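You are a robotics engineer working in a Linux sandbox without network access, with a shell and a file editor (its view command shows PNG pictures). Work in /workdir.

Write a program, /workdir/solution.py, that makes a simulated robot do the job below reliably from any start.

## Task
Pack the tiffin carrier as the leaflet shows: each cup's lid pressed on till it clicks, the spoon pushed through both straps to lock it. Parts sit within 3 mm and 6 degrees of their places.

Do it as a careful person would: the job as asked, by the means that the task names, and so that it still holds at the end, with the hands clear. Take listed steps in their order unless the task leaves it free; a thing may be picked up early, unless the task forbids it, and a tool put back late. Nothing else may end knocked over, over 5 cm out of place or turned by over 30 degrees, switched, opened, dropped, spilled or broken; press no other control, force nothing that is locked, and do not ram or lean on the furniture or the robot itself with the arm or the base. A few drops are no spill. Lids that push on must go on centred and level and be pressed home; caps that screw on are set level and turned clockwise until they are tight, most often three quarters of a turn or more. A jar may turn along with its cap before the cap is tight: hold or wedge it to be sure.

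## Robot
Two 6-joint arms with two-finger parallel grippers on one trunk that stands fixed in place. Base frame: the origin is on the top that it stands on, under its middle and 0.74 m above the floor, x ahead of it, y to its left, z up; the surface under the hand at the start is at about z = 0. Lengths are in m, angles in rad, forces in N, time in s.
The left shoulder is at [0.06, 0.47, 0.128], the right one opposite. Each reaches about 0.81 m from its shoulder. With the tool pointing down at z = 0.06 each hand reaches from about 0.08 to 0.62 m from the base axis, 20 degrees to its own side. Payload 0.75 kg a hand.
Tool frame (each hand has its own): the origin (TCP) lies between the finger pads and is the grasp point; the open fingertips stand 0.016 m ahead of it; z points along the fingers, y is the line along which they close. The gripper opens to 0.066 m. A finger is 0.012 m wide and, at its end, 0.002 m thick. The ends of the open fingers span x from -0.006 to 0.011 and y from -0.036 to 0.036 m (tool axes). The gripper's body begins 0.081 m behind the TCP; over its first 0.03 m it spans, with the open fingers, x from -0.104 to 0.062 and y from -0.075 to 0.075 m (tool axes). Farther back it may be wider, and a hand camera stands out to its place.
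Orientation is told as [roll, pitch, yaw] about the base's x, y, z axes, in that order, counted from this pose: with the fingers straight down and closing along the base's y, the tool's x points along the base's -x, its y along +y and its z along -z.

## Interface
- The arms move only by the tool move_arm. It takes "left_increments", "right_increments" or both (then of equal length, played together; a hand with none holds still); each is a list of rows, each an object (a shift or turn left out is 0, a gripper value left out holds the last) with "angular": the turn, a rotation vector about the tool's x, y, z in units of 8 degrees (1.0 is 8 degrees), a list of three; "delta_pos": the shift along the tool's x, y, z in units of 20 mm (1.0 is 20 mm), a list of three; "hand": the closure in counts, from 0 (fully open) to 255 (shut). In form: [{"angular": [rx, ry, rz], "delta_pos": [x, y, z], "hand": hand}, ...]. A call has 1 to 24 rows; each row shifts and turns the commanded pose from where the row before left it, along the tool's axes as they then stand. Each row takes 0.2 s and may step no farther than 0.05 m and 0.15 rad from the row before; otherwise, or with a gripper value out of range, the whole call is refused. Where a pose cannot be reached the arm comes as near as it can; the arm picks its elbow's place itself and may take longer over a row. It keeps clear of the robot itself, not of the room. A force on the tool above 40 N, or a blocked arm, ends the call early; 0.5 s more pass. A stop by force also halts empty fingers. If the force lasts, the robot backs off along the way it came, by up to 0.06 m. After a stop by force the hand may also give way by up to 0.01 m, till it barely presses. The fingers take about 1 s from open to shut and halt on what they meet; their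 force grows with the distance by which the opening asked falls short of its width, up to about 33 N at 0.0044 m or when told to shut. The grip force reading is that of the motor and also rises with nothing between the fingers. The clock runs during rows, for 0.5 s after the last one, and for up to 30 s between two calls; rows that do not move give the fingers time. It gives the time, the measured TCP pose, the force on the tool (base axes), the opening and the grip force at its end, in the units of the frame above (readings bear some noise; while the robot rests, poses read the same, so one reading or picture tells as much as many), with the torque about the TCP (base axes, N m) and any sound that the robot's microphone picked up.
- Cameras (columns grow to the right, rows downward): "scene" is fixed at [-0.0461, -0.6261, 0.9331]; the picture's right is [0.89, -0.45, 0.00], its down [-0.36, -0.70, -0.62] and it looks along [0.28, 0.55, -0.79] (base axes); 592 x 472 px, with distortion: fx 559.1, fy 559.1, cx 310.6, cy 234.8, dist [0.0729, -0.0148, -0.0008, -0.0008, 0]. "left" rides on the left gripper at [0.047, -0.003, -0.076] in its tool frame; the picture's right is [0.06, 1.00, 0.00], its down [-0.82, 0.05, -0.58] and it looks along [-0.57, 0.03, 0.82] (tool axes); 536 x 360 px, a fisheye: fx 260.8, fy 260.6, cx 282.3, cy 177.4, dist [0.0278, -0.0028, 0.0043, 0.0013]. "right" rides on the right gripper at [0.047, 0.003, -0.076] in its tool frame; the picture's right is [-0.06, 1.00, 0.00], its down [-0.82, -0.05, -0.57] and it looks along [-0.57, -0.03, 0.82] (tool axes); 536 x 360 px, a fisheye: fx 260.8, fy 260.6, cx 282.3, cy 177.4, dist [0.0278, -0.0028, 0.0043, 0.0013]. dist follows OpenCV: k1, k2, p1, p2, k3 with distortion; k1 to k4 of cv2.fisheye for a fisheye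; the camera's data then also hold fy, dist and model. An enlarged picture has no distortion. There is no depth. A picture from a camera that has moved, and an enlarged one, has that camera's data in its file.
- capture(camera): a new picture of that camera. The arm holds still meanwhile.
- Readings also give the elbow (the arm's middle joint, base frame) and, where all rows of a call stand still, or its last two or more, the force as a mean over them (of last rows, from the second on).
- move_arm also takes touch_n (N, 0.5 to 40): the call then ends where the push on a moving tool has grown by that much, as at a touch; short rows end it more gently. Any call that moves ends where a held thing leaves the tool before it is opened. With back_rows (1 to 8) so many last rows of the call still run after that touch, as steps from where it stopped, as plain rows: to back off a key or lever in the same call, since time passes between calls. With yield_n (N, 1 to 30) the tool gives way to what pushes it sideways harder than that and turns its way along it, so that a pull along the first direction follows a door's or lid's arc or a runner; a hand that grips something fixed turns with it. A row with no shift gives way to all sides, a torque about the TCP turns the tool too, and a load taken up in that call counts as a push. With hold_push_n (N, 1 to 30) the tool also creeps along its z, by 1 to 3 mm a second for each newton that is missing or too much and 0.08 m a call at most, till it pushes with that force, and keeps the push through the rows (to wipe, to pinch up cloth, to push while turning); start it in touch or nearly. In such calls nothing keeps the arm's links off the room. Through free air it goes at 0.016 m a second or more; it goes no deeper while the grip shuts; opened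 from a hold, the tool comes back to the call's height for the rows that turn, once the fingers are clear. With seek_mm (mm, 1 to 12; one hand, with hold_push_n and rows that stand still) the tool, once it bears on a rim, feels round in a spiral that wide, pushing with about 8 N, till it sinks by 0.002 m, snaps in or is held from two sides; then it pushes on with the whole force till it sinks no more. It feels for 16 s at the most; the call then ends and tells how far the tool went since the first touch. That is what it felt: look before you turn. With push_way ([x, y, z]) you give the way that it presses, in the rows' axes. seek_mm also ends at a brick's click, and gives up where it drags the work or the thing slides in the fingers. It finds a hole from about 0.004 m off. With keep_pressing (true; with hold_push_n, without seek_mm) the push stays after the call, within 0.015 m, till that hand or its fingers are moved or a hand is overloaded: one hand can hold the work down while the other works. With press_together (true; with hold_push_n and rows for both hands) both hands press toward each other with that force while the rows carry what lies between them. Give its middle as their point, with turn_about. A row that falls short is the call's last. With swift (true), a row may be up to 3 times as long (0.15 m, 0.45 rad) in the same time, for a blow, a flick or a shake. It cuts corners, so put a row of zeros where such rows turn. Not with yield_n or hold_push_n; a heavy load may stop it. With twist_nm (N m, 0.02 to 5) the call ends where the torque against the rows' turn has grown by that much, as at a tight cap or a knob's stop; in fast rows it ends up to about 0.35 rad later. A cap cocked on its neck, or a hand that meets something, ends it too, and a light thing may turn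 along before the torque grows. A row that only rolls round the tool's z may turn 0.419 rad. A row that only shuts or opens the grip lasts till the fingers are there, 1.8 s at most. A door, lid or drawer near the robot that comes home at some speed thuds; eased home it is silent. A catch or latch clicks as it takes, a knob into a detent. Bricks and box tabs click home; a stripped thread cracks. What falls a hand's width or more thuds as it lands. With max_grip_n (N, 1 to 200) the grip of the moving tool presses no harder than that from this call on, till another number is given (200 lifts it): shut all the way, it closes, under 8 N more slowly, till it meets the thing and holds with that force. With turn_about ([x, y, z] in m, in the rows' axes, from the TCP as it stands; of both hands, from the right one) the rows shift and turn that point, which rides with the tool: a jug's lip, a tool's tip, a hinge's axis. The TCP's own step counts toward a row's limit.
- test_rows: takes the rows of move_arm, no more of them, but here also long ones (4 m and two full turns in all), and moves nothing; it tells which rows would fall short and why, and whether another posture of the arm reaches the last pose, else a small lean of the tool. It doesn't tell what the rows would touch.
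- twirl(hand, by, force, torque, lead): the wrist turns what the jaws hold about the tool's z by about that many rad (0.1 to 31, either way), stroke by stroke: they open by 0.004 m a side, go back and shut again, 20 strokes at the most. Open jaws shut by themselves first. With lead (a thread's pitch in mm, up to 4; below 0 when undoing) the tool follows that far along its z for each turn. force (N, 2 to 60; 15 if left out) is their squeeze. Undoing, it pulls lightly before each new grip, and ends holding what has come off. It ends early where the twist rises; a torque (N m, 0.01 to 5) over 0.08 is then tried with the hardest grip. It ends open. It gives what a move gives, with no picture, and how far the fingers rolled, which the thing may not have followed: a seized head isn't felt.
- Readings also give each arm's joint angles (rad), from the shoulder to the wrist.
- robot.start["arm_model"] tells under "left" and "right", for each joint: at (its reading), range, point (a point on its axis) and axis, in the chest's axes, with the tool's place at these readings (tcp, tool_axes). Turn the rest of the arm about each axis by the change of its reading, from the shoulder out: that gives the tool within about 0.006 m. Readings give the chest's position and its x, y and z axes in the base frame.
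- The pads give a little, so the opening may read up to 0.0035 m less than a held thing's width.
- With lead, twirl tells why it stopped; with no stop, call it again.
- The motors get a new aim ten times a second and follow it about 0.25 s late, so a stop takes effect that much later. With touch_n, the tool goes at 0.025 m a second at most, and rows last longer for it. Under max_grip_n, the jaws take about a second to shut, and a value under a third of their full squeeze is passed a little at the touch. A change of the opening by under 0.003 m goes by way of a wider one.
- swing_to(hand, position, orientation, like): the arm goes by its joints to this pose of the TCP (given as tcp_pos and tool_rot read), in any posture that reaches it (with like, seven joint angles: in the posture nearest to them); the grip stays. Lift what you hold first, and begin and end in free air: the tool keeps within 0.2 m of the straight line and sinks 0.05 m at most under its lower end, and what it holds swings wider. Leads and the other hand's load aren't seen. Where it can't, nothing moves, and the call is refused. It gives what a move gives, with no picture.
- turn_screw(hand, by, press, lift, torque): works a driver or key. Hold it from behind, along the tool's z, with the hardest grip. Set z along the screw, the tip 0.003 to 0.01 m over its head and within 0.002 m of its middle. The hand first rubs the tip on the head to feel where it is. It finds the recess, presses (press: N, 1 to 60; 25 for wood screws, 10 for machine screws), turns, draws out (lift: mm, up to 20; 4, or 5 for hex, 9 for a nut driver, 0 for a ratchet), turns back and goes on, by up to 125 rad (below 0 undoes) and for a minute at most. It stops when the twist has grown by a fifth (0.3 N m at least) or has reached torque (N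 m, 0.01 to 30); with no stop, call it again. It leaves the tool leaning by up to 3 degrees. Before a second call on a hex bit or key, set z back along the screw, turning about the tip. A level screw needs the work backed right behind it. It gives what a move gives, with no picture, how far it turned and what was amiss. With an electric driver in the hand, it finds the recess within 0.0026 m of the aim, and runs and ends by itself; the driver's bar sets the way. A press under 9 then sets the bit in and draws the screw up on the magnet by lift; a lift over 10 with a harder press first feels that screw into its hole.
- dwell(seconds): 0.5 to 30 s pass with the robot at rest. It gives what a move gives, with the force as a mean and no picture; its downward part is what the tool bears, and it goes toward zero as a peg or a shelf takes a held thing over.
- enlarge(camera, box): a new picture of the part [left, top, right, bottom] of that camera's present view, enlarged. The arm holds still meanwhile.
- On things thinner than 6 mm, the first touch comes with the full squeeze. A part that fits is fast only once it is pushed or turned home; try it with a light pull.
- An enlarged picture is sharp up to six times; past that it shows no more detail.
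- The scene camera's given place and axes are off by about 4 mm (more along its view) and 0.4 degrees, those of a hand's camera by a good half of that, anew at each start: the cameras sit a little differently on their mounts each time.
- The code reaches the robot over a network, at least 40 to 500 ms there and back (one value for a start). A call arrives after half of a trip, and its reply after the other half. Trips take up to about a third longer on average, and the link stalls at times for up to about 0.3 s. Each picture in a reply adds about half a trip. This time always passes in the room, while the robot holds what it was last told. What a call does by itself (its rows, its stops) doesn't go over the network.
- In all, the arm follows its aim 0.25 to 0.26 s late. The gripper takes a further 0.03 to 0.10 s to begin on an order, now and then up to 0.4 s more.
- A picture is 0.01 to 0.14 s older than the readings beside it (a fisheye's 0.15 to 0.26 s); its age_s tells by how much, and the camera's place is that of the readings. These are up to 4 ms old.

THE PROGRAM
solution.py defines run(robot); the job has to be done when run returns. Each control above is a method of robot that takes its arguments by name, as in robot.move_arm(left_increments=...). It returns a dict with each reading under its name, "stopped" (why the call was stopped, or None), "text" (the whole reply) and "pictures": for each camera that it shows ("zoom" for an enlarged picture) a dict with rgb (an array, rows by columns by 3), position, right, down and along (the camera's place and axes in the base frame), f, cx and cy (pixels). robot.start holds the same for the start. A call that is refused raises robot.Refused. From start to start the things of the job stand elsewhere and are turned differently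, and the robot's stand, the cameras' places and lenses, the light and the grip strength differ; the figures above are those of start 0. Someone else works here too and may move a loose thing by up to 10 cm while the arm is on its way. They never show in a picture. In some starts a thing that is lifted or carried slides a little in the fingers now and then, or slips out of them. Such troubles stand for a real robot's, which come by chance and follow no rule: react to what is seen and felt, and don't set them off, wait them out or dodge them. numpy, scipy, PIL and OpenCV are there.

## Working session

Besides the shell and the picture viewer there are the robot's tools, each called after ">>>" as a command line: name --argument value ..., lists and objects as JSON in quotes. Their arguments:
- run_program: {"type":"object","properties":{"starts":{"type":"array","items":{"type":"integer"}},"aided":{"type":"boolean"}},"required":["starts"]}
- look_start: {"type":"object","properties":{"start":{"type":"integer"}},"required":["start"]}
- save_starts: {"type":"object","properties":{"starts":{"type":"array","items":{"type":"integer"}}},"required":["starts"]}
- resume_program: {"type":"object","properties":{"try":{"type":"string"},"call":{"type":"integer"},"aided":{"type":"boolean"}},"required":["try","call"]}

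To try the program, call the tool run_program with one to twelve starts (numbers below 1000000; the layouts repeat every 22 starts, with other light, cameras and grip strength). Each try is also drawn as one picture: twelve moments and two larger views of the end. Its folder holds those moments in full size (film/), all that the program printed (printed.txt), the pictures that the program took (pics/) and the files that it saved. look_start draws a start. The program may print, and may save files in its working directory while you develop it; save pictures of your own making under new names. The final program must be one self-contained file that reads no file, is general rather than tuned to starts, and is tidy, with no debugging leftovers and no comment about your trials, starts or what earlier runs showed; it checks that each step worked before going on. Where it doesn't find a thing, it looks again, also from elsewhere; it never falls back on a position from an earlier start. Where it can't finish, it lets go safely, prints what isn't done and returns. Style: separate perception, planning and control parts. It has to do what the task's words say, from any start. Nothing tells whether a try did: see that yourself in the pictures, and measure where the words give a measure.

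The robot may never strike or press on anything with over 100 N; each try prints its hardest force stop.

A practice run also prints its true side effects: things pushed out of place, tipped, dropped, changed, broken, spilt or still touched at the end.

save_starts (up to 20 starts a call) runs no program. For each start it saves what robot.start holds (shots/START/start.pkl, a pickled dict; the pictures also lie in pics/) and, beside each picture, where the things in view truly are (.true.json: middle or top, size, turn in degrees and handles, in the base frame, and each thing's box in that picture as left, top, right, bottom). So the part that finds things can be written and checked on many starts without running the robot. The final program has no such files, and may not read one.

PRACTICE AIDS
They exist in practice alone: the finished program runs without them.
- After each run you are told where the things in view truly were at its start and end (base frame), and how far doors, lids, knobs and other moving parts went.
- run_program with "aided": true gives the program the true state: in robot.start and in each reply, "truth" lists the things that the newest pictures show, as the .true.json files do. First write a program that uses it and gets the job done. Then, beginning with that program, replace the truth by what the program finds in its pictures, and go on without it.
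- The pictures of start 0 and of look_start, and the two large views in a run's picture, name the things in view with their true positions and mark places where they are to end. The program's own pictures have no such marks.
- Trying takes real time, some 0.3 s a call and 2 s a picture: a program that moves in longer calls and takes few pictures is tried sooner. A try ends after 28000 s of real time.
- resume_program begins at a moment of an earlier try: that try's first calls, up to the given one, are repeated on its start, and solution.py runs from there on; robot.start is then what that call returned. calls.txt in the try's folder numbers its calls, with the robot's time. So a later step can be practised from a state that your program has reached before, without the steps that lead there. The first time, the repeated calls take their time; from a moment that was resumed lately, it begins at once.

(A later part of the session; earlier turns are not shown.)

```bash
cd /workdir && wc -l src/* && cat src/00_head* src/10_shapes* src/20_robot*
```

```text
   140 src/00_head.py
   203 src/10_shapes.py
   157 src/20_robot.py
   269 src/30_vision.py
   283 src/40_world.py
   154 src/50_finder.py
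   118 src/55_tracker.py
   376 src/60_planning.py
   131 src/70_control.py
   276 src/80_job.py
  2107 total
"""Packs a tiffin carrier: three tiers, six lidded cups, the cover and the locking spoon.

Models      shapes of the parts and of the robot, and the arms' kinematics
Perception  fits those shapes to the edges in pictures; one Kalman filter holds the
            poses of the parts and the calibration errors of the arms and cameras
Planning    grasps, set-down spots and collision-free paths
Control     follows joint paths while making up for the joints' friction
Job         the leaflet's steps, each of them checked before the next
"""
import itertools
from collections import namedtuple
from contextlib import suppress
from functools import lru_cache

import cv2
import numpy as np
from scipy.linalg import block_diag
from scipy.spatial import ConvexHull, cKDTree
from scipy.spatial.transform import Rotation

MM = 1e-3
DEG = np.pi / 180
AHEAD, _, UP = np.eye(3)
HANDS = ("left", "right")


class Setback(Exception):
    """A step did not work out this time."""


class Unfinished(Exception):
    """The job cannot go on."""


# ======================================================================================
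# Models: poses
# ======================================================================================

def rot_x(angle):
    c, s = np.cos(angle), np.sin(angle)
    return np.array([[1, 0, 0], [0, c, -s], [0, s, c]])


def rot_y(angle):
    c, s = np.cos(angle), np.sin(angle)
    return np.array([[c, 0, s], [0, 1, 0], [-s, 0, c]])


def rot_z(angle):
    c, s = np.cos(angle), np.sin(angle)
    return np.array([[c, -s, 0], [s, c, 0], [0, 0, 1]])


def rot_of(vector):
    return cv2.Rodrigues(np.asarray(vector, float))[0]


def vector_of(rot):
    sine = np.array([rot[2, 1] - rot[1, 2], rot[0, 2] - rot[2, 0], rot[1, 0] - rot[0, 1]]) / 2
    return sine if np.trace(rot) > 2.99999 else cv2.Rodrigues(rot)[0].ravel()


def pose(position=(0, 0, 0), rot=None):
    result = np.eye(4)
    result[:3, 3] = position
    if rot is not None:
        result[:3, :3] = rot
    return result


def inverse(t):
    return pose(-t[:3, 3] @ t[:3, :3], t[:3, :3].T)


def carry(t, points):
    return np.asarray(points) @ t[:3, :3].T + t[:3, 3]


def nudged(t, delta):
    """The pose shifted by delta[:3] and turned about its own origin by delta[3:]."""
    return pose(t[:3, 3] + delta[:3], rot_of(delta[3:]) @ t[:3, :3])


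def difference(t, reference):
    """The delta that nudges the reference onto t."""
    return np.r_[t[:3, 3] - reference[:3, 3], vector_of(t[:3, :3] @ reference[:3, :3].T)]


def raised(t, height):
    return pose(UP * height) @ t


def yaw_of(t):
    return np.arctan2(t[1, 0], t[0, 0])


def tilt_of(t):
    return np.arccos(np.clip(t[2, 2], -1, 1))


def levelled(t, height=None):
    """The pose turned upright by the shortest way, at the given height if there is one."""
    axis = np.cross(t[:3, 2], UP)
    rot = rot_of(axis / (norm(axis) + 1e-12) * tilt_of(t)) @ t[:3, :3]
    return pose([t[0, 3], t[1, 3], t[2, 3] if height is None else height], rot)


def lever(offset):
    """Maps a delta about one origin to the same motion about an origin at this offset."""
    result = np.eye(6)
    x, y, z = offset
    result[:3, 3:] = [[0, z, -y], [-z, 0, x], [y, -x, 0]]
    return result


def norm(vectors):
    return np.linalg.norm(vectors, axis=-1)


def unit(vectors):
    return vectors / (norm(vectors)[..., None] + 1e-12)


def wrapped(angle):
    return (angle + np.pi) % (2 * np.pi) - np.pi


def deviation(place, goal, points, direction=UP):
    """How far these points are from where the goal would have them: across a direction and along it."""
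    shifts = carry(place, points) - carry(goal, points)
    along = shifts @ direction
    return np.array([norm(shifts - np.outer(along, direction)).max(), abs(along).max()])


def spread(across, height, tilt, turn):
    """Covariance of a delta from its standard deviations in mm and degrees."""
    return np.diag(np.square([across * MM, across * MM, height * MM,
                              tilt * DEG, tilt * DEG, turn * DEG]))


# ======================================================================================
# Models: shapes (given in mm, kept in m)
#
# An edge sample is four vectors: its point, its tangent and the normals of the two
# faces that meet there.
# ======================================================================================

class Hull:
    """A convex solid. Only the edges of drawn solids are looked for in pictures."""

    def __init__(self, corners, drawn=True):
        corners = np.array(corners, float) * MM
        hull = ConvexHull(corners)
        self.drawn = drawn
        self.planes = np.unique(hull.equations.round(7), axis=0)
        normals = hull.equations[:, :3]
        self.ridges = np.array([
            [*corners[np.delete(hull.simplices[i], k)], normals[i], normals[j]]
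            for i, neighbours in enumerate(hull.neighbors) for k, j in enumerate(neighbours)
            if j > i and normals[i] @ normals[j] < 0.9999])

    def distance(self, points):
        return (points @ self.planes[:, :3].T + self.planes[:, 3]).max(axis=1)

    def hides(self, eye, points, margin):
        outside = self.planes[:, :3] @ eye + self.planes[:, 3] - margin
        rate = (points - eye) @ self.planes[:, :3].T + 1e-15
        crossing = -outside / rate
        enter = np.where(rate < 0, crossing, 0).max(axis=1, initial=0)
        leave = np.where(rate > 0, crossing, 1).min(axis=1, initial=1)
        return enter < leave

    def edges(self, step, eye=None):
        counts = np.maximum(1, norm(self.ridges[:, 1] - self.ridges[:, 0]) // step).astype(int)
        samples = np.repeat(self.ridges, counts, axis=0)
        share = np.concatenate([(np.arange(n) + 0.5) / n for n in counts])
        along = samples[:, 1] - samples[:, 0]
        samples[:, 0] += along * share[:, None]
        samples[:, 1] = unit(along)
        return samples


class Tube:
    """An upright ring or disc; its outside may taper to another radius at the foot."""

    def __init__(self, inner, outer, low, high, foot=None, drawn=True):
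        self.inner, self.outer, self.low, self.high = np.array([inner, outer, low, high]) * MM
        self.foot = self.outer if foot is None else foot * MM
        self.drawn = drawn

    def radius_at(self, height):
        return np.interp(height, [self.low, self.high], [self.foot, self.outer])

    def distance(self, points):
        radius, height = np.hypot(points[:, 0], points[:, 1]), points[:, 2]
        across = radius - self.radius_at(height)
        if self.inner:
            across = np.maximum(across, self.inner - radius)
        along = np.maximum(self.low - height, height - self.high)
        return np.where((across > 0) & (along > 0), np.hypot(across, along),
                        np.maximum(across, along))

    def hides(self, eye, points, margin):
        rays = points - eye + 1e-15
        ends = (np.array([[self.low - margin], [self.high + margin]]) - eye[2]) / rays[:, 2]
        enter, leave = np.clip(np.sort(ends, axis=0), 0, 1)
        nearest = np.clip(-rays[:, :2] @ eye[:2] / norm(rays[:, :2]) ** 2, enter, leave)
        spots = eye + rays * np.array([enter, nearest, leave])[..., None]
        radii = norm(spots[..., :2])
        meets = (enter < leave) & (radii < self.radius_at(spots[..., 2]) + margin).any(axis=0)
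        return meets & (radii.max(axis=0) > self.inner - margin) if self.inner else meets

    def edges(self, step, eye=None):
        circles = [(self.outer, self.high, 1, 1), (self.foot, self.low, -1, 1)]
        if self.inner:
            circles.append((self.inner, self.high, 1, -1))
        samples = []
        for radius, height, facing, outward in circles:
            angles = np.linspace(0, 2 * np.pi, int(2 * np.pi * radius / step) + 4, endpoint=False)
            radial = np.c_[np.cos(angles), np.sin(angles), 0 * angles]
            samples.append(np.stack([radial * radius + UP * height, np.cross(UP, radial),
                                     0 * radial + UP * facing, radial * outward], axis=1))
        if eye is not None and norm(eye[:2]) > self.outer:
            for side in (-1, 1):
                bearing = np.arctan2(eye[1], eye[0]) + side * np.arccos(self.outer / norm(eye[:2]))
                radial, tangent, _ = rot_z(bearing).T
                flank = unit(radial * (self.outer - self.foot) + UP * (self.high - self.low))
                samples += [[[radial * self.radius_at(z) + UP * z, flank,
                              unit(radial + tangent), unit(radial - tangent)]]
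                            for z in np.arange(self.low + step, self.high - step, step)]
        return np.concatenate(samples)


class Shape:
    """A rigid union of solids."""

    def __init__(self, *solids):
        self.solids = solids
        self.skin = np.concatenate([solid.edges(4 * MM)[:, 0] for solid in solids])
        self.low, self.high = self.skin.min(axis=0) - 2 * MM, self.skin.max(axis=0) + 2 * MM
        self.centre = (self.low + self.high) / 2
        self.radius = norm(self.skin - self.centre).max() + 2 * MM

    def gap_to(self, points, limit):
        """The least distance to these points, or the limit if that is less."""
        near = points[((points > self.low - limit) & (points < self.high + limit)).all(axis=1)]
        if not len(near):
            return limit
        return min(limit, *(solid.distance(near).min() for solid in self.solids))

    def hides(self, eye, points, margin):
        """Which points the shape, grown by the margin, hides from the eye."""
        hidden = np.zeros(len(points), bool)
        near = norm(np.cross(unit(points - eye), self.centre - eye)) < self.radius + margin
        if near.any():
            for solid in self.solids:
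                if solid.distance(eye[None])[0] > margin + 2 * MM:
                    hidden[near] |= solid.hides(eye, points[near], margin)
        return hidden

    def outline(self, eye, step, creases, solids=None):
        """The edge samples that the eye sees; sharp edges inside the contour are optional."""
        samples = np.concatenate([s.edges(step, eye) for s in solids or self.solids if s.drawn])
        to_eye = unit(eye - samples[:, 0])
        facing = np.einsum("nij,nj->ni", samples[:, 2:], to_eye) > 0
        seen = facing[:, 0] != facing[:, 1]
        if creases:
            seen |= facing.all(axis=1) & ((samples[:, 2] * samples[:, 3]).sum(axis=1) < 0.5)
        samples = samples[seen & (abs((samples[:, 1] * to_eye).sum(axis=1)) < 0.98)]
        return samples[~self.hides(eye, samples[:, 0], -0.3 * MM)]


def box(xs, ys, zs, drawn=True):
    return Hull(list(itertools.product(xs, ys, zs)), drawn)


def ring(radius):
    return [(radius * np.cos(a), radius * np.sin(a)) for a in np.arange(10) * np.pi / 5]


def lugs(zs):
    return [box((sx * 62, sx * 74), (sy * 12, sy * 15), zs) for sx in (-1, 1) for sy in (-1, 1)]


def strap(side):
    xs = (side * 66, side * 69)
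    profile = [(11, 3), (11, 193.5), (4, 203.3)]
    slot = box(xs, (-6.8, 6.8), (181, 187.3))
    return Hull([(x, sy * y, z) for x in xs for y, z in profile for sy in (-1, 1)]), slot


def tier(*filling):
    return Shape(Tube(61.5, 63.9, 6.2, 62), Tube(0, 61.5, 0, 6, foot=58, drawn=False),
                 *lugs((40.5, 52.3)), *filling)


def cover():
    bar = Hull([(u, y, 46 + v) for u, v in ring(3.5) for y in (-35, 35)])
    legs = [Hull([(u, y + v, z) for u, v in ring(3.5) for z in (9, 40)]) for y in (-38.3, 38.3)]
    rails = [box((-50, 50), (side * 6.7, side * 9.2), (8, 10.7)) for side in (-1, 1)]
    return Shape(Tube(0, 64, 7.3, 9), Tube(0, 60, 0, 7.3, drawn=False), bar, *legs, *rails,
                 *lugs((8, 19)))


def spoon():
    def blade(*stations):
        return Hull([(x, side * y, z) for x, y in stations for side in (-1, 1) for z in (-0.6, 0.6)])
    sections = (1, 0.6), (0.99, -0.4), (0.7, -3.4), (0.25, -5.6)
    bowl = Hull([(96.3 + 23.4 * size * np.cos(a), 16 * size * np.sin(a), z)
                 for a in np.arange(28) * np.pi / 14 for size, z in sections])
    return Shape(blade((-119, 1.8), (-110, 5), (41, 5)), blade((41, 8.6), (75, 5.2)), bowl)


def rack():
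    """It holds four upright rods that belong to another job."""
    rods = [Hull([(u, y + v, z) for u, v in ring(6) for z in (35, 190)] + [(0, y, 204)]) for y in (-53, 0, 53, 106)]
    return Shape(box((-26, 26), (-132.5, 132.5), (0, 39)), box((-4, 4), (-110, -102), (0, 85), False), *rods)


CUP = Shape(Tube(24.8, 27.3, 2, 32, foot=24.4), Tube(0, 24.2, 0, 21.6, drawn=False))
SPOON_REST = Shape(box((-95, 45), (-14, 14), (0, 4)), box((-93, -83), (-13.5, 13.5), (3, 15)),
                   box((31, 41), (-13.5, 13.5), (3, 15)))
SHAPES = {
    "frame": Shape(Tube(0, 68.8, 0, 5.2), Tube(61.5, 64.5, 5, 9.3), *strap(1), *strap(-1)),
    "rice tier": tier(Tube(0, 61.5, 3, 47, drawn=False)),
    "empty tier": tier(),
    "pickle cup": CUP,
    "chutney cup": CUP,
    "lid": Shape(Tube(0, 26.8, 4.8, 8.8), Tube(0, 24.5, 0, 5, drawn=False), Tube(0, 6.1, 8.5, 20.4)),
    "cover": cover(),
    "spoon": spoon(),
    "rack": rack(),
    "leaflet": Shape(Hull([(x + thick, y, z) for x, z in ((0, 0), (148, 260)) for y in (-208, 208)
                           for thick in (0, 2)]), box((0, 189), (-208, 208), (0, 1))),
}
TIERS = ("rice tier", "empty tier")
ROUND = ("pickle cup", "chutney cup", "lid")
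KIT = {"frame": 1, "rice tier": 1, "empty tier": 2, "pickle cup": 3, "chutney cup": 3, "lid": 6,
       "cover": 1, "spoon": 1, "leaflet": 1, "rack": 1}
WEIGHTS = {"rice tier": 2.0, "empty tier": 1.0, "pickle cup": 0.3, "chutney cup": 0.3, "lid": 0.1,
           "cover": 0.7, "spoon": 0.3}


# ======================================================================================
# Models: the robot
#
# Joint vectors hold waist, shoulder, elbow, forearm roll, wrist pitch and wrist roll,
# with the right arm's signs for both arms.
# ======================================================================================

UPPER_ARM, UPPER_ARM_BEND, FOREARM, HAND_LENGTH = 0.3059, 0.1961, 0.3, 0.1998
JOINT_LOW = np.array([-3.05, -1.81, 0.035, -3.05, -1.83, -3.05])
JOINT_HIGH = np.array([3.05, 1.22, 3.10, 3.05, 2.19, 3.05])
TOOL_DOWN = np.diag([-1.0, 1.0, -1.0])
PAD, PAD_RADIUS = np.array([3.1, 0, 11]) * MM, 5 * MM
FULL_OPENING = 66 * MM


def finger(side):
    """A finger, in tool axes but with y counted from its pad."""
    def slab(*sections, drawn):
        return Hull([(x, side * y, z) for z, xs, ys in sections for x in xs for y in ys], drawn)
    return Shape(slab((16, (-1.9, 8.1), (0, 1.7)), (-34, (-17.8, 18.8), (4, 21.1)), drawn=True),
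                 slab((-31, (-20, 19), (4, 23)), (-47, (-25, 30), (5, 26)),
                      (-62, (-28, 30), (6, 26)), (-77, (-20, 22), (6, 26)), drawn=False))


FINGERS = {side: finger(side) for side in (-1, 1)}
PALM = Shape(box((-24, 27), (-76, 76), (-110, -76)), box((20, 62), (-13, 13), (-97, -71)),
             box((-116, -30), (-26, 26), (-142, -94)), box((-42, 30), (-32, 32), (-225, -85)))
UPPER_ARM_SHAPE = Shape(box((-15, 15), (-23, 23), (100, 320)), box((-22, 85), (-45, 45), (265, 330)))
FOREARM_SHAPE = Shape(box((-28, 28), (-40, 40), (-25, 325)))
ARM_BASE = Shape(Tube(0, 48, 0, 150), Tube(0, 70, 0, 80), Tube(0, 108, 0, 14),
                 box((-200, 0), (-50, 50), (0, 50)))
HEAD_POLE = Shape(Tube(0, 52, 0, 45), Tube(0, 42, 0, 90), box((-180, -140), (-20, 20), (560, 715)),
                  Hull([(x + u, v, z) for u, v in ring(20) for x, z in ((5, 90), (-158, 565))]),
                  Hull([(x, y, z) for x, z in ((-155, 680), (-130, 708), (-92, 676), (-116, 648))
                        for y in (-38, 86)]))


def link_poses(joints):
    """Upper arm, forearm and tool, seen from the shoulder."""
    upper = rot_z(joints[0]) @ rot_y(joints[1])
    fore = upper @ rot_y(joints[2])
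    tool = fore @ rot_z(joints[3]) @ rot_y(joints[4]) @ rot_z(joints[5])
    elbow = upper @ rot_y(UPPER_ARM_BEND)[:, 2] * UPPER_ARM
    tcp = elbow + fore[:, 2] * FOREARM + tool[:, 2] * HAND_LENGTH
    return pose(rot=upper), pose(elbow, fore), pose(tcp, tool)


def joints_for(tool):
    """The elbow-up joints for a tool pose seen from the shoulder; stretched if too far."""
    wrist = tool[:3, 3] - tool[:3, 2] * HAND_LENGTH
    waist = np.arctan2(wrist[1], wrist[0])
    cosine = (wrist @ wrist - UPPER_ARM ** 2 - FOREARM ** 2) / (2 * UPPER_ARM * FOREARM)
    bend = np.arccos(np.clip(cosine, -1, 1))
    lean = (np.arctan2(norm(wrist[:2]), wrist[2])
            - np.arctan2(FOREARM * np.sin(bend), UPPER_ARM + FOREARM * np.cos(bend)))
    m = (rot_z(waist) @ rot_y(lean + bend)).T @ tool[:3, :3]
    return np.array([waist, lean - UPPER_ARM_BEND, bend + UPPER_ARM_BEND,
                     np.arctan2(m[1, 2], m[0, 2]), np.arccos(np.clip(m[2, 2], -1, 1)),
                     np.arctan2(m[2, 1], -m[2, 0])])


def joint_torques(joints, forces):
    """The torques from forces that act on the given links (0 to 2) at the given points."""
    upper, fore, tool = link_poses(joints)
    wrist = carry(fore, UP * FOREARM)
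    axes = np.array([UP, upper[:3, 1], upper[:3, 1], fore[:3, 2],
                     fore[:3, :3] @ rot_z(joints[3])[:, 1], tool[:3, 2]])
    origins = np.array([0 * UP, 0 * UP, fore[:3, 3], wrist, wrist, wrist])
    torques = np.zeros(6)
    for link, point, force in forces:
        count = (2, 3, 6)[link]
        arms = carry((upper, fore, tool)[link], point) - origins
        torques[:count] += (np.cross(arms, force) * axes).sum(axis=1)[:count]
    return torques


def gravity_torques(joints):
    return joint_torques(joints, [(0, [0.03, 0, 0.15], -7.8 * UP), (1, [0, 0, 0.15], -7.4 * UP),
                                  (2, [0, 0, -0.12], -7.4 * UP)])


class Limb:
    """An arm as the program knows it: its readings and the errors found in them.

    The errors are joint offsets, the joints' sag under gravity and the shoulder's delta.
    """

    DOUBT = np.diag(np.square([0.03] * 6 + [1e-6, 0.002, 0.003, 0.015, 0.015, 1e-6]
                              + [0.005] * 3 + [0.01] * 3))

    def __init__(self, name, start):
        self.name = name
        self.shoulder = pose(np.add(start["chest position"], start["arm_model"][name]["point"][1]))
        self.errors = np.zeros(len(self.DOUBT))
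        self.read(start)

    def read(self, reply):
        roll, pitch, yaw = reply[self.name + "_tool_rot"]
        rot = rot_z(yaw) @ rot_y(pitch) @ rot_x(roll) @ TOOL_DOWN
        self.read_pose(pose(reply[self.name + "_tcp_pos"], rot))
        self.opening = reply[self.name + "_grip_width"]

    def read_pose(self, tool):
        self.joints = joints_for(inverse(self.shoulder) @ tool)

    def reckoned(self, joints):
        """The tool pose that the robot itself reckons from these readings."""
        return self.shoulder @ link_poses(joints)[2]

    def slack(self, joints):
        return self.errors[:6] + self.errors[6:12] * cached_gravity(tuple(joints.round(2)))

    def links(self, joints=None):
        joints = self.joints if joints is None else joints
        shoulder = nudged(self.shoulder, self.errors[12:])
        return [shoulder @ link for link in link_poses(joints + self.slack(joints))]

    def pose(self, joints=None):
        """Where the tool truly is at these readings."""
        return self.links(joints)[2]

    def true_joints(self, tool):
        return joints_for(inverse(nudged(self.shoulder, self.errors[12:])) @ tool)

    def solve(self, tool):
        """The readings at which the tool truly has this pose, if it is within reach."""
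        true = self.true_joints(tool)
        return true - self.slack(true - self.slack(true))

    def shapes(self, joints=None, opening=None):
        """Upper arm, forearm, palm and the two fingers, with their poses."""
        upper, fore, tool = self.links(joints)
        half = (self.opening if opening is None else opening) / 2
        return [(UPPER_ARM_SHAPE, upper), (FOREARM_SHAPE, fore), (PALM, tool),
                *((shape, tool @ pose([0, side * half, 0])) for side, shape in FINGERS.items())]

    def base(self):
        return ARM_BASE, levelled(self.shoulder, 0)

    def correct(self, change):
        self.errors = self.errors + change

    def sensitivity(self):
        """How the delta of the tool's pose depends on the errors."""
        errors, reference, columns = self.errors, self.pose(), []
        for change in np.eye(len(errors)) * 1e-5:
            self.errors = errors + change
            columns.append(difference(self.pose(), reference) / 1e-5)
        self.errors = errors
        return np.array(columns).T


@lru_cache(maxsize=4096)
def cached_gravity(joints):
    return gravity_torques(np.array(joints))
```

```bash
cd /workdir && cat src/60_* 
```

```text
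# ======================================================================================
# Planning: grasps and seats
# ======================================================================================

FRAME_FLOOR, TIER_PITCH, TIER_FLOOR, LID_SEAT, STRAP_TOP, CUP_RADIUS = 5, 56, 6, 27, 203.3, 32.9
CUP_BEARINGS = 90 * DEG, 210 * DEG, 330 * DEG
HOVER = 70 * MM
FINE, FAIR = (1.2, 2.5), (2.2, 4)


class Grasp:
    """The tool's pose in a part's axes, the part's width there, and the openings to take it and let it go."""

    def __init__(self, tool, width, opening, release, cost=0):
        self.tool, self.width, self.opening, self.release, self.cost = tool, width, opening, release, cost


def lookout(thing, tool):
    """From where the hand looks at a thing before it takes it there; a tier's lugs have to show."""
    return raised(tool, HOVER) @ pose([50 * MM * (thing.kind in TIERS), 0, 0])


def pinch(point, bearing, lean, roll):
    """The tool pose that closes along the bearing, its pads reaching down to the point."""
    rot = rot_z((bearing - 90) * DEG) @ rot_x(roll * DEG) @ rot_y(lean * DEG) @ TOOL_DOWN
    pad = np.multiply(point, MM) + UP * PAD_RADIUS * (abs(rot[2, 0]) + abs(rot[2, 2]))
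    return pose(pad - rot @ PAD, rot)


def both_ways(*angles):
    return [0] + [side * angle for angle in angles for side in (-1, 1)]


def grasps_for(thing):
    """Leaning costs something, and so does a poor view of the part from the hand's camera."""
    def family(point, bearings, leans, sizes, cost=0, roll=0):
        return [Grasp(pinch(point, bearing, lean, roll), *np.multiply(sizes, MM), cost + abs(lean) / 15)
                for bearing in bearings for lean in leans]

    steep = np.array(both_ways(15, 28, 38, 45, 50, 54))
    back, forth = steep[steep <= 0], steep[steep > 0]
    if thing.kind == "lid":
        options = family((0, 0, 9.8), [0], steep, (12.4, 30, 20))
    elif thing.kind in ROUND:
        options = (family((26, 0, 23.5), [0, 180], [0, -12, -24], (2.8, 16, 8))
                   + family((26, 0, 23.5), [0, 180], [12, 24], (2.8, 16, 8), 1)
                   + family((0, 0, 17), [0], back, (53.5, 66, 66), 0.3)
                   + family((0, 0, 17), [0], forth, (53.5, 66, 66), 2))
    elif thing.kind == "cover":
        options = [grasp for roll in both_ways(14)
                   for grasp in family((0, 0, 37.5), [0], steep[:9], (8.1, 30, 24), abs(roll) / 5, roll)]
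    elif thing.kind == "spoon":
        neck, sizes = (62, 0, -3.5), (13, 40, 36)
        options = [grasp for roll in both_ways(8, 16, 22)
                   for bearing, leans, cost in ((-90, back, 0), (-90, forth, 8), (90, steep, 8))
                   for grasp in family(neck, [bearing], leans, sizes, cost + abs(roll) / 4, roll)]
    else:
        floor = 46 if thing.kind == "rice tier" else 39
        options = [grasp for angle in both_ways(15, 30) for grasp in
                   family(rot_z(angle * DEG) @ [0, 62.7, floor], [90 + angle, angle - 90],
                          both_ways(12, 24), (3.3, 18, 10), abs(angle) / 15)]
    return sorted(options, key=lambda grasp: grasp.cost)


def symmetries(thing):
    count = 24 if thing.kind in ROUND else 1 if thing.kind == "spoon" else 2
    return [pose(rot=rot_z(2 * np.pi * k / count)) for k in range(count)]


class Seat:
    """Where a part goes, on a base or on the table (None).

    Its way holds the part's poses from its place back to free air; the robot looks at each
    of these stations, and has an aim for how near it comes (mm, across and along the way).
    If it snags, it feels for the opening along the tight direction. The part is pressed on
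    with the forces in turn and has to end within the play. A part that clicks onto its base
    then goes on to another seat, and takes the base along.
    """

    def __init__(self, base, place, stations, axis=UP, forces=(2,), play=(4, 4), tight=0 * UP, then=None):
        self.base, self.forces, self.play, self.then = base, forces, np.multiply(play, MM), then
        self.way = [place @ pose(np.multiply(offset, MM if np.ndim(offset) else axis * MM)) for offset in stations]
        self.aims, self.tight = list(stations.values()), tight

    def pose(self, station=0):
        return base_of(self.base) @ self.way[station]

    def poses(self):
        return [self.pose(station) for station in range(len(self.way))]

    def direction(self):
        return unit(self.pose(1)[:3, 3] - self.pose()[:3, 3])

    def nearest_turn(self, thing):
        """The turn that leaves the thing looking the same and best lines its axes up with the seat."""
        angle = yaw_of(inverse(thing.pose()) @ self.pose())
        step = 2 * np.pi / len(symmetries(thing))
        return pose(rot=rot_z(angle if thing.kind in ROUND else step * round(angle / step)))

    def miss(self, thing, station=0):
        return deviation(thing.pose() @ self.nearest_turn(thing), self.pose(station), thing.shape.skin,
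                         self.direction())

    def station_of(self, thing):
        """The station at which the thing is, or None if it is off the way."""
        misses = np.array([self.miss(thing, station) for station in range(len(self.way))])
        station = int(norm(misses).argmin())
        return station if (misses[station] < [8 * MM, 35 * MM]).all() else None

    def holds(self, thing):
        return thing.bearer is self.base and not self.then and (self.miss(thing) < self.play).all()


def tier_seat(frame, level):
    """A tier slips in between the straps from the side; then its lugs go down over their tips."""
    height = FRAME_FLOOR + level * TIER_PITCH
    top = STRAP_TOP - height
    between = [top - depth for depth in (125, 67, 48, 35) if top - depth > 14]
    stations = [0, 7, *between, top - 24, (0, 28, top - 20), (0, 28, top + 10)]
    return Seat(frame, pose(UP * height * MM), dict.fromkeys(stations, FAIR), forces=(3,))


def cover_seat(frame):
    stations = {0: FAIR, 7: FAIR, 16: FAIR, 27: FINE, 40: FAIR}
    return Seat(frame, pose(UP * (FRAME_FLOOR + 3 * TIER_PITCH) * MM), stations, forces=(3,), tight=AHEAD)


def cup_place(bearing):
    return pose(rot_z(bearing) @ [CUP_RADIUS, 0, TIER_FLOOR] * MM)


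def cup_seat(dish, bearing):
    return Seat(dish, cup_place(bearing), {0: FINE, 6: FINE, 20: FAIR, 37: FAIR, 68: FAIR})


def lid_seat(cup, dish, bearing):
    """Once the lid is on, the cup is set right by it."""
    closed = Seat(dish, raised(cup_place(bearing), LID_SEAT * MM), {0: FINE, 5: FINE, 37: FAIR, 68: FAIR},
                  play=(2.2, 4))
    return Seat(cup, pose(UP * LID_SEAT * MM), {0: (2.2, 4.5), 8: FINE, 20: FAIR, 40: FAIR},
                forces=(4, 7, 11, 15), then=closed)


def spoon_seat(frame, side):
    """The blade passes the middle of the first slot and dips a little toward the cover."""
    line = pose(rot=rot_z(side)) @ pose([67.5 * MM, 0, 184.7 * MM], rot_y(-0.6 * DEG))
    guided = 3, 4
    stations = {0: (3.5, 0.9), 8: guided, 20: guided, 30: FAIR, 45: FAIR, 90: guided, 135: guided, 153: guided,
                163: FINE, 185: FAIR}
    return Seat(frame, line @ pose([-39.2 * MM, 0, 0]), stations, axis=AHEAD, forces=(), play=(7, 2.2),
                tight=UP)


def table_seat(thing, x, y, yaw):
    lying = pose(UP * 3.4 * MM, rot_y(-1.35 * DEG)) if thing.kind == "spoon" else pose()
    return Seat(None, pose([x, y, 0], rot_z(yaw)) @ lying, {0: (4, 4), 8: (4, 4), 45: (4, 4)})


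# ======================================================================================
# Planning: clearance, transfers and paths
# ======================================================================================

Transfer = namedtuple("Transfer", "cost limb grasp turn seat")
TOO_COSTLY, RELAY_COST = 36, 3
FREE_AIR, SAFE_HEIGHT, MOST_TILT = 0.02, 0.31, 8 * DEG


def gap_between(movers, obstacles, limit):
    """The least distance between two lists of placed shapes, or the limit if that is less."""
    centres = np.array([carry(place, shape.centre) for shape, place in obstacles])
    radii = np.array([shape.radius for shape, _ in obstacles])
    for shape, place in movers:
        for k in np.flatnonzero(norm(centres - carry(place, shape.centre)) < radii + shape.radius + limit):
            other, where = obstacles[k]
            relative = inverse(where) @ place
            limit = other.gap_to(carry(relative, shape.skin), limit)
            limit = shape.gap_to(carry(inverse(relative), other.skin), limit)
            if limit <= 0:
                return 0
    return limit


def height_of(movers):
    return min((shape.skin @ place[2, :3]).min() + place[2, 3] for shape, place in movers)


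def gap_to_base(limb, palm):
    """The robot by itself keeps the palm well clear of the arm's base."""
    return gap_between([palm], [limb.base()], 80 * MM) - 40 * MM


def strain(joints):
    """What a posture costs: more near the joints' limits and with the arm stretched."""
    room = np.minimum(joints - JOINT_LOW, JOINT_HIGH - joints).min()
    if room < 0.03 or joints[2] < 0.42 or joints[4] < 0.2:
        return np.inf
    return (2 * max(0, 1 - room / 0.25) ** 2 + 8 * max(0, 1.15 - joints[2]) ** 2
            + 4 * max(0, 0.6 - joints[4]) + 0.04 * joints[5] ** 2)


def straight(limb, start, goal, step=4 * MM):
    """The joint path on which the tool goes straight from one pose to another."""
    delta = difference(goal, start)
    count = int(max(norm(delta[:3]) / step, norm(delta[3:]) / 0.05)) + 1
    return [limb.solve(nudged(start, delta * (k + 1) / count)) for k in range(count)]


class Planner:
    """Chooses arms, grasps, spots and paths in the world as it is known."""

    def __init__(self, world):
        self.world = world

    def obstacles(self, mover):
        things = [(thing.shape, thing.pose()) for thing in self.world.things if not thing.goes_with(mover)]
        return self.world.fixtures() + things

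    def overhang(self, points):
        """How far points lie beyond the part of the table on which the job's things were seen."""
        planes = self.world.ground.equations
        return max(0, (points[:, :2] @ planes[:, :2].T + planes[:, 2]).max())

    def crowding(self, limb, tools, opening, obstacles):
        """What it costs that the arm passes near things at these poses."""
        gap = 15 * MM
        for tool in tools:
            upper, fore, palm, *fingers = limb.shapes(limb.solve(tool), opening)
            gap = min(height_of([fore, palm]), gap_between([fore, palm], obstacles, 2 * gap)) / 2
            gap = gap_between([upper, *fingers], obstacles, min(gap, gap_to_base(limb, palm)))
            if gap < 1.2 * MM:
                return np.inf
        digging = max(0, -height_of(limb.shapes(limb.solve(tools[0]), opening)[3:]))
        return 9 * MM / gap - 0.6 + digging / MM + 12 * self.overhang(carry(tools[0], PALM.skin[::12]))

    def stances(self, thing, places, taking):
        """A function of limb and grasp: the cost and the thing's turn that suit these places best."""
        obstacles, turns = self.obstacles(thing), symmetries(thing)

        @lru_cache(maxsize=None)
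        def stance(limb, grasp):
            ways = [[place @ turn @ grasp.tool for place in places] for turn in turns]
            if taking:
                ways = [[tool, raised(tool, 25 * MM), lookout(thing, tool)] for tool, *_ in ways]
            strains = [max(strain(limb.true_joints(tool) - limb.errors[:6]) for tool in (way[0], way[-1]))
                       for way in ways]
            best = TOO_COSTLY, None
            for k in np.argsort(strains):
                if strains[k] < best[0] - 0.2:
                    opening = grasp.opening if taking else grasp.release
                    cost = strains[k] + self.crowding(limb, ways[k], opening, obstacles)
                    best = (cost, turns[k]) if cost < best[0] else best
            return best
        return stance

    def cheapest(self, grasps, taking, putting, seat, bound):
        best = Transfer(bound, None, None, None, seat)
        for grasp, limb in itertools.product(grasps, self.world.limbs.values()):
            if grasp.cost < best.cost and grasp.cost + taking(limb, grasp)[0] < best.cost:
                cost = grasp.cost + taking(limb, grasp)[0] + putting(limb, grasp)[0]
                if cost < best.cost:
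                    best = Transfer(cost, limb, grasp, taking(limb, grasp)[1], seat)
        return best

    def transfer(self, thing, seat):
        """The best way to bring a thing to a seat, or else to a spot from which that is easier."""
        grasps = grasps_for(thing)
        taking = self.stances(thing, [thing.pose()], True)
        putting = self.stances(thing, seat.poses(), False)
        best = self.cheapest(grasps, taking, putting, seat, TOO_COSTLY)
        for spot in self.spots(thing)[:8 if thing.kind in ROUND else 60] if best.cost > RELAY_COST + 3 else []:
            resting = self.stances(thing, spot.poses(), True)
            first = self.cheapest(grasps, taking, resting, spot, best.cost - RELAY_COST)
            second = self.cheapest(grasps, resting, putting, seat, best.cost - RELAY_COST - first.cost)
            if first.limb and second.limb:
                best = first._replace(cost=first.cost + second.cost + RELAY_COST)
        if best.limb is None:
            raise Setback(f"no arm can bring the {thing.kind} to its place")
        return best

    def effort(self, thing, seat):
        """What it costs to put a thing on a seat, if it can be taken in any way."""
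        putting = self.stances(thing, seat.poses(), False)
        return self.cheapest(grasps_for(thing), lambda *_: (0, None), putting, seat, TOO_COSTLY).cost

    def turn_for(self, thing, grasp, seat):
        """The turn at which a thing best goes to a seat as it sits in the hand, or None."""
        actual = Grasp(inverse(thing.local), grasp.width, grasp.opening, grasp.release)
        return self.stances(thing, seat.poses(), False)(thing.bearer, actual)[1]

    def spots(self, thing):
        """Seats on free parts of the table; roomy ones near to both arms come first."""
        obstacles, options = self.obstacles(thing), []
        yaws = np.arange(0, 2 * np.pi / len(symmetries(thing)) - DEG, 30 * DEG)
        for x, y, yaw in itertools.product(np.arange(0.1, 0.56, 0.04), np.arange(-0.32, 0.6, 0.04), yaws):
            seat = table_seat(thing, x, y, yaw)
            if self.overhang(carry(seat.pose(), thing.shape.skin[::6])) == 0:
                gap = gap_between([(thing.shape, seat.pose())], obstacles, 3 * FREE_AIR)
                if gap > FREE_AIR:
                    reach = max(norm(limb.shoulder[:2, 3] - [x, y]) for limb in self.world.limbs.values())
                    options.append((reach - 2 * gap, seat))
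        return [seat for _, seat in sorted(options, key=lambda option: option[0])]

    def gauge(self, limb, opening=None):
        """A function of the joints: the gap between the limb with its load and all else."""
        others = [link for other in self.world.limbs.values() if other is not limb for link in other.shapes()]
        obstacles = self.obstacles(limb) + others
        carried = [(t.shape, inverse(limb.pose()) @ t.pose()) for t in self.world.things if t.goes_with(limb)]

        def gap(joints, floor=0):
            links = limb.shapes(joints, opening)
            load = [(shape, links[2][1] @ local) for shape, local in carried]
            least = min(height_of(links[1:] + load) - floor, gap_to_base(limb, links[2]),
                        gap_between(links[2:3] + load, links[:1], 2 * FREE_AIR))
            return min(gap_between(links[1:] + load, obstacles, least), 3 * gap_between(links[:1], obstacles, 0.01))
        return gap

    def rise(self, limb):
        """How far the tool has to go straight up to be in free air, or as free as it can get."""
        gap, gaps = self.gauge(limb), []
        for height in np.arange(13) * FREE_AIR:
            joints = limb.solve(raised(limb.pose(), height))
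            if gaps and (gaps[-1] > 1.1 * FREE_AIR or np.isinf(strain(joints))):
                break
            gaps.append(gap(joints))
        return np.argmax(gaps) * FREE_AIR

    def route(self, limb, goal, lowest):
        """Joint paths up and across to where a straight way leads on to the goal; a load stays upright."""
        held, gap = self.world.held_by(limb), self.gauge(limb)
        if self.overhang(np.array([limb.pose()[:3, 3], goal[:3, 3]])) > 0.08:
            lowest = SAFE_HEIGHT

        def upright(joints):
            if held is None or held.kind in ("lid", "spoon"):
                return joints
            place = limb.pose(joints) @ held.local
            excess = 1 - MOST_TILT / max(MOST_TILT, tilt_of(place))
            return limb.solve(nudged(place, excess * difference(levelled(place), place)) @ inverse(held.local))

        def via(tool, height, radius):
            """The tool drawn up and in as far as that is easy; for the rest the whole arm tips back."""
            outward = (tool[:3, 3] - limb.shoulder[:3, 3]) * [1, 1, 0]
            shift = UP * max(0, max(lowest, height) - tool[2, 3]) - unit(outward) * max(0, norm(outward) - radius)
            for share in np.linspace(1, 0, 11):
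                joints = limb.solve(pose(share * shift) @ tool)
                if strain(joints) < 4:
                    break
            return joints - np.eye(6)[1] * min(0.5, (1 - share) * shift[2] / norm(outward))

        def across(first, last):
            length = norm(limb.pose(last)[:3, 3] - limb.pose(first)[:3, 3])
            count = int(abs(last - first).max() / 0.05 + length / 0.025)
            return [upright(first + (last - first) * (k + 1) / (count + 1)) for k in range(count)] + [last]

        needs = [min(FREE_AIR, 0.7 * gap(end)) for end in (limb.joints, limb.solve(goal))]
        best = -0.6 * FREE_AIR, None
        for radius, height in itertools.product((1, 0.5, 0.4, 0.28), (0.1, 0.15, 0.2, 0.25, 0.28, 0.31, 0.34)):
            first, last = via(limb.pose(), height, radius), via(goal, height, radius)
            legs = [straight(limb, limb.pose(), limb.pose(first), 0.015), across(first, last),
                    straight(limb, limb.pose(last), goal, 0.015)]
            path = np.concatenate(legs)
            if (path < JOINT_LOW).any() or (path > JOINT_HIGH).any() or abs(np.diff(path, axis=0)).max() > 0.6:
                continue
            spare = 0
            for leg, need, floor in ((legs[1], FREE_AIR, 55 * MM), (legs[0], needs[0], 0), (legs[2], needs[1], 0)):
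                for joints in leg:
                    if spare > best[0] and need > 0:
                        spare = min(spare, (gap(joints, floor) / need - 1) * FREE_AIR)
            best = (spare, legs[:2]) if spare > best[0] else best
            if spare == 0:
                break
        if best[1] is None:
            raise Setback("there is no free way for the arm")
        return best[1]
```

```bash
cd /workdir && cat src/70_*
```

```text
# ======================================================================================
# Control
# ======================================================================================

FAST, STEADY, SLOW = 0.17, 0.06, 0.03


class Arm:
    """Drives a limb. A joint rests off its command by its droop and trails it by its friction."""

    FRICTION = np.array([[3, 9, 8, 2.5, 4.5, 2.5], [0, 1.8, 0, 0, 0, 0]]) * 1e-3
    DROOP = np.array([[0, 3.5, 0, 0, 1.5, 0], [0, 3, 1.7, 8, 4, 0]]) * 1e-3
    COMPLIANCE = np.array([7, 4.2, 2, 25, 12, 60]) * 1e-3

    def __init__(self, robot, world, limb):
        self.robot, self.world, self.limb = robot, world, limb
        self.aim = limb.reckoned(limb.joints)
        self.trims = {way: np.zeros(6) for way in (-1, 1)}
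        self.reply, self.clicked = robot.start, False

    def call(self, control, **arguments):
        try:
            self.reply = control(**arguments)
        except self.robot.Refused as refusal:
            raise Setback(f"a move was refused: {refusal}") from refusal
        self.clicked |= any(sound in str(self.reply.get("heard")) for sound in ("snap", "click"))
        for limb in self.world.limbs.values():
            before = limb.joints
            limb.read(self.reply)
            self.world.unsettle(limb, 0.002 * np.sqrt(abs(limb.joints - before)))
        if self.reply["stopped"]:
            self.aim = self.limb.reckoned(self.limb.joints)
            raise Setback(f"the arm stopped: {self.reply['stopped']}")

    def play(self, rows, opening):
        if opening is not None:
            rows[0]["hand"] = int(round(255 * (1 - opening / FULL_OPENING)))
        for chunk in np.array_split(rows, -(-len(rows) // 24)):
            self.call(self.robot.move_arm, **{self.limb.name + "_increments": list(chunk)})

    def command(self, joints, ways, push=0 * UP):
        """The joint command that holds these readings, each joint moving one way or resting."""
        held = self.world.held_by(self.limb)
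        forces = [(2, PAD, -push)] + ([(2, held.local[:3, 3], -UP * WEIGHTS[held.kind])] if held else [])
        load = gravity_torques(joints)
        trim = (self.trims[1] * (1 + ways) + self.trims[-1] * (1 - ways)) / 2
        return (joints + trim + ways * (self.FRICTION[0] + self.FRICTION[1] * abs(load))
                - self.DROOP[0] - self.DROOP[1] * load - self.COMPLIANCE * joint_torques(joints, forces))

    def send(self, commands, opening=None):
        """Plays joint commands as rows; the robot keeps its last aim between calls."""
        rows = []
        for goal in map(self.limb.reckoned, commands):
            start, delta = self.aim, difference(goal, self.aim)
            count = int(max(norm(delta[:3]) / 0.048, norm(delta[3:]) / 0.145)) + 1
            for k in range(count):
                aim = nudged(start, delta * (k + 1) / count)
                step = inverse(self.aim) @ aim
                rows.append({"delta_pos": (step[:3, 3] / 0.02).tolist(),
                             "angular": (vector_of(step[:3, :3]) / (8 * DEG)).tolist()})
                self.aim = aim
        self.play(rows, opening)

    def regain_aim(self):
        """Sets the robot's aim anew to where the arm is; it shifts the aim by itself near its body."""
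        name = self.limb.name
        aim = self.limb.reckoned(self.command(self.limb.joints, 0))
        angles = Rotation.from_matrix(aim[:3, :3] @ TOOL_DOWN).as_euler("xyz")
        with suppress(Setback):
            self.call(self.robot.swing_to, hand=name, position=aim[:3, 3].tolist(),
                      orientation=angles.tolist(), like=self.reply[name + "_joint angles"])
            self.aim = aim

    def paced(self, path, speed):
        """One joint vector for each row of a path, starting and ending softly."""
        tools = [self.limb.reckoned(joints) for joints in path]
        deltas = np.array([difference(b, a) for a, b in zip(tools, tools[1:])])
        effort = np.cumsum(np.r_[0, np.maximum(norm(deltas[:, :3]), 0.3 * norm(deltas[:, 3:])) + 1e-9])
        count = int(effort[-1] / (0.2 * speed) + min(2, effort[-1] / 0.01)) + 1
        rates = np.minimum(2.5, np.minimum(np.arange(count), np.arange(count)[::-1]) + 1)
        marks = np.cumsum(rates) / rates.sum() * effort[-1]
        return list(np.array([np.interp(marks, effort, column) for column in np.transpose(path)]).T)

    def follow(self, legs, speed, free=True, opening=None):
        """Follows joint paths, leading each joint by its friction; in free air it learns the lead."""
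        commands, last = [], self.limb.joints
        for path in legs:
            rows = self.paced([last] + path, speed)
            moves = np.ptp([last] + rows, axis=0) > 0.0012
            for joints in rows:
                ways, last = np.sign(joints - last) * moves, joints
                commands.append(self.command(joints, ways))
        self.send(commands + commands[-1:] + [self.command(last, 0)], opening)
        if free and abs(last - self.limb.joints).max() > 0.025:
            self.regain_aim()
        elif free:
            for way, trim in self.trims.items():
                trim += 0.3 * (ways == way) * np.clip(last - self.limb.joints, -0.008, 0.008)
                trim.clip(-0.015, 0.015, out=trim)

    def travel(self, legs):
        self.regain_aim()
        self.follow(legs, FAST)

    def slide(self, goal, speed=STEADY, free=True, opening=None):
        path = straight(self.limb, self.limb.pose(), goal)
        if abs(np.diff([self.limb.joints] + path, axis=0)).max() > 0.6:
            raise Setback("the arm cannot go straight there")
        self.follow([path], speed, free, opening)

    def settle(self, goal, points, tolerance, direction=UP, free=True):
        """Tries until these points of the tool are within the tolerance (mm, across and along)."""
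        for _ in range(5):
            if (deviation(self.limb.pose(), goal, points, direction) < np.multiply(tolerance, MM)).all():
                break
            self.slide(goal, SLOW, free)

    def press(self, goal, push):
        """Aims at the goal while the fingertips push with this force."""
        joints = self.limb.solve(goal)
        ways = np.clip((self.limb.solve(pose(unit(push) * MM) @ goal) - joints) / 0.001, -1, 1)
        start = joints_for(inverse(self.limb.shoulder) @ self.aim)
        self.send(np.linspace(start, self.command(joints, ways, push), 4)[1:])

    def relax(self):
        self.send([self.command(self.limb.joints, 0)])

    def grip(self, opening):
        self.play([{}], opening)
```

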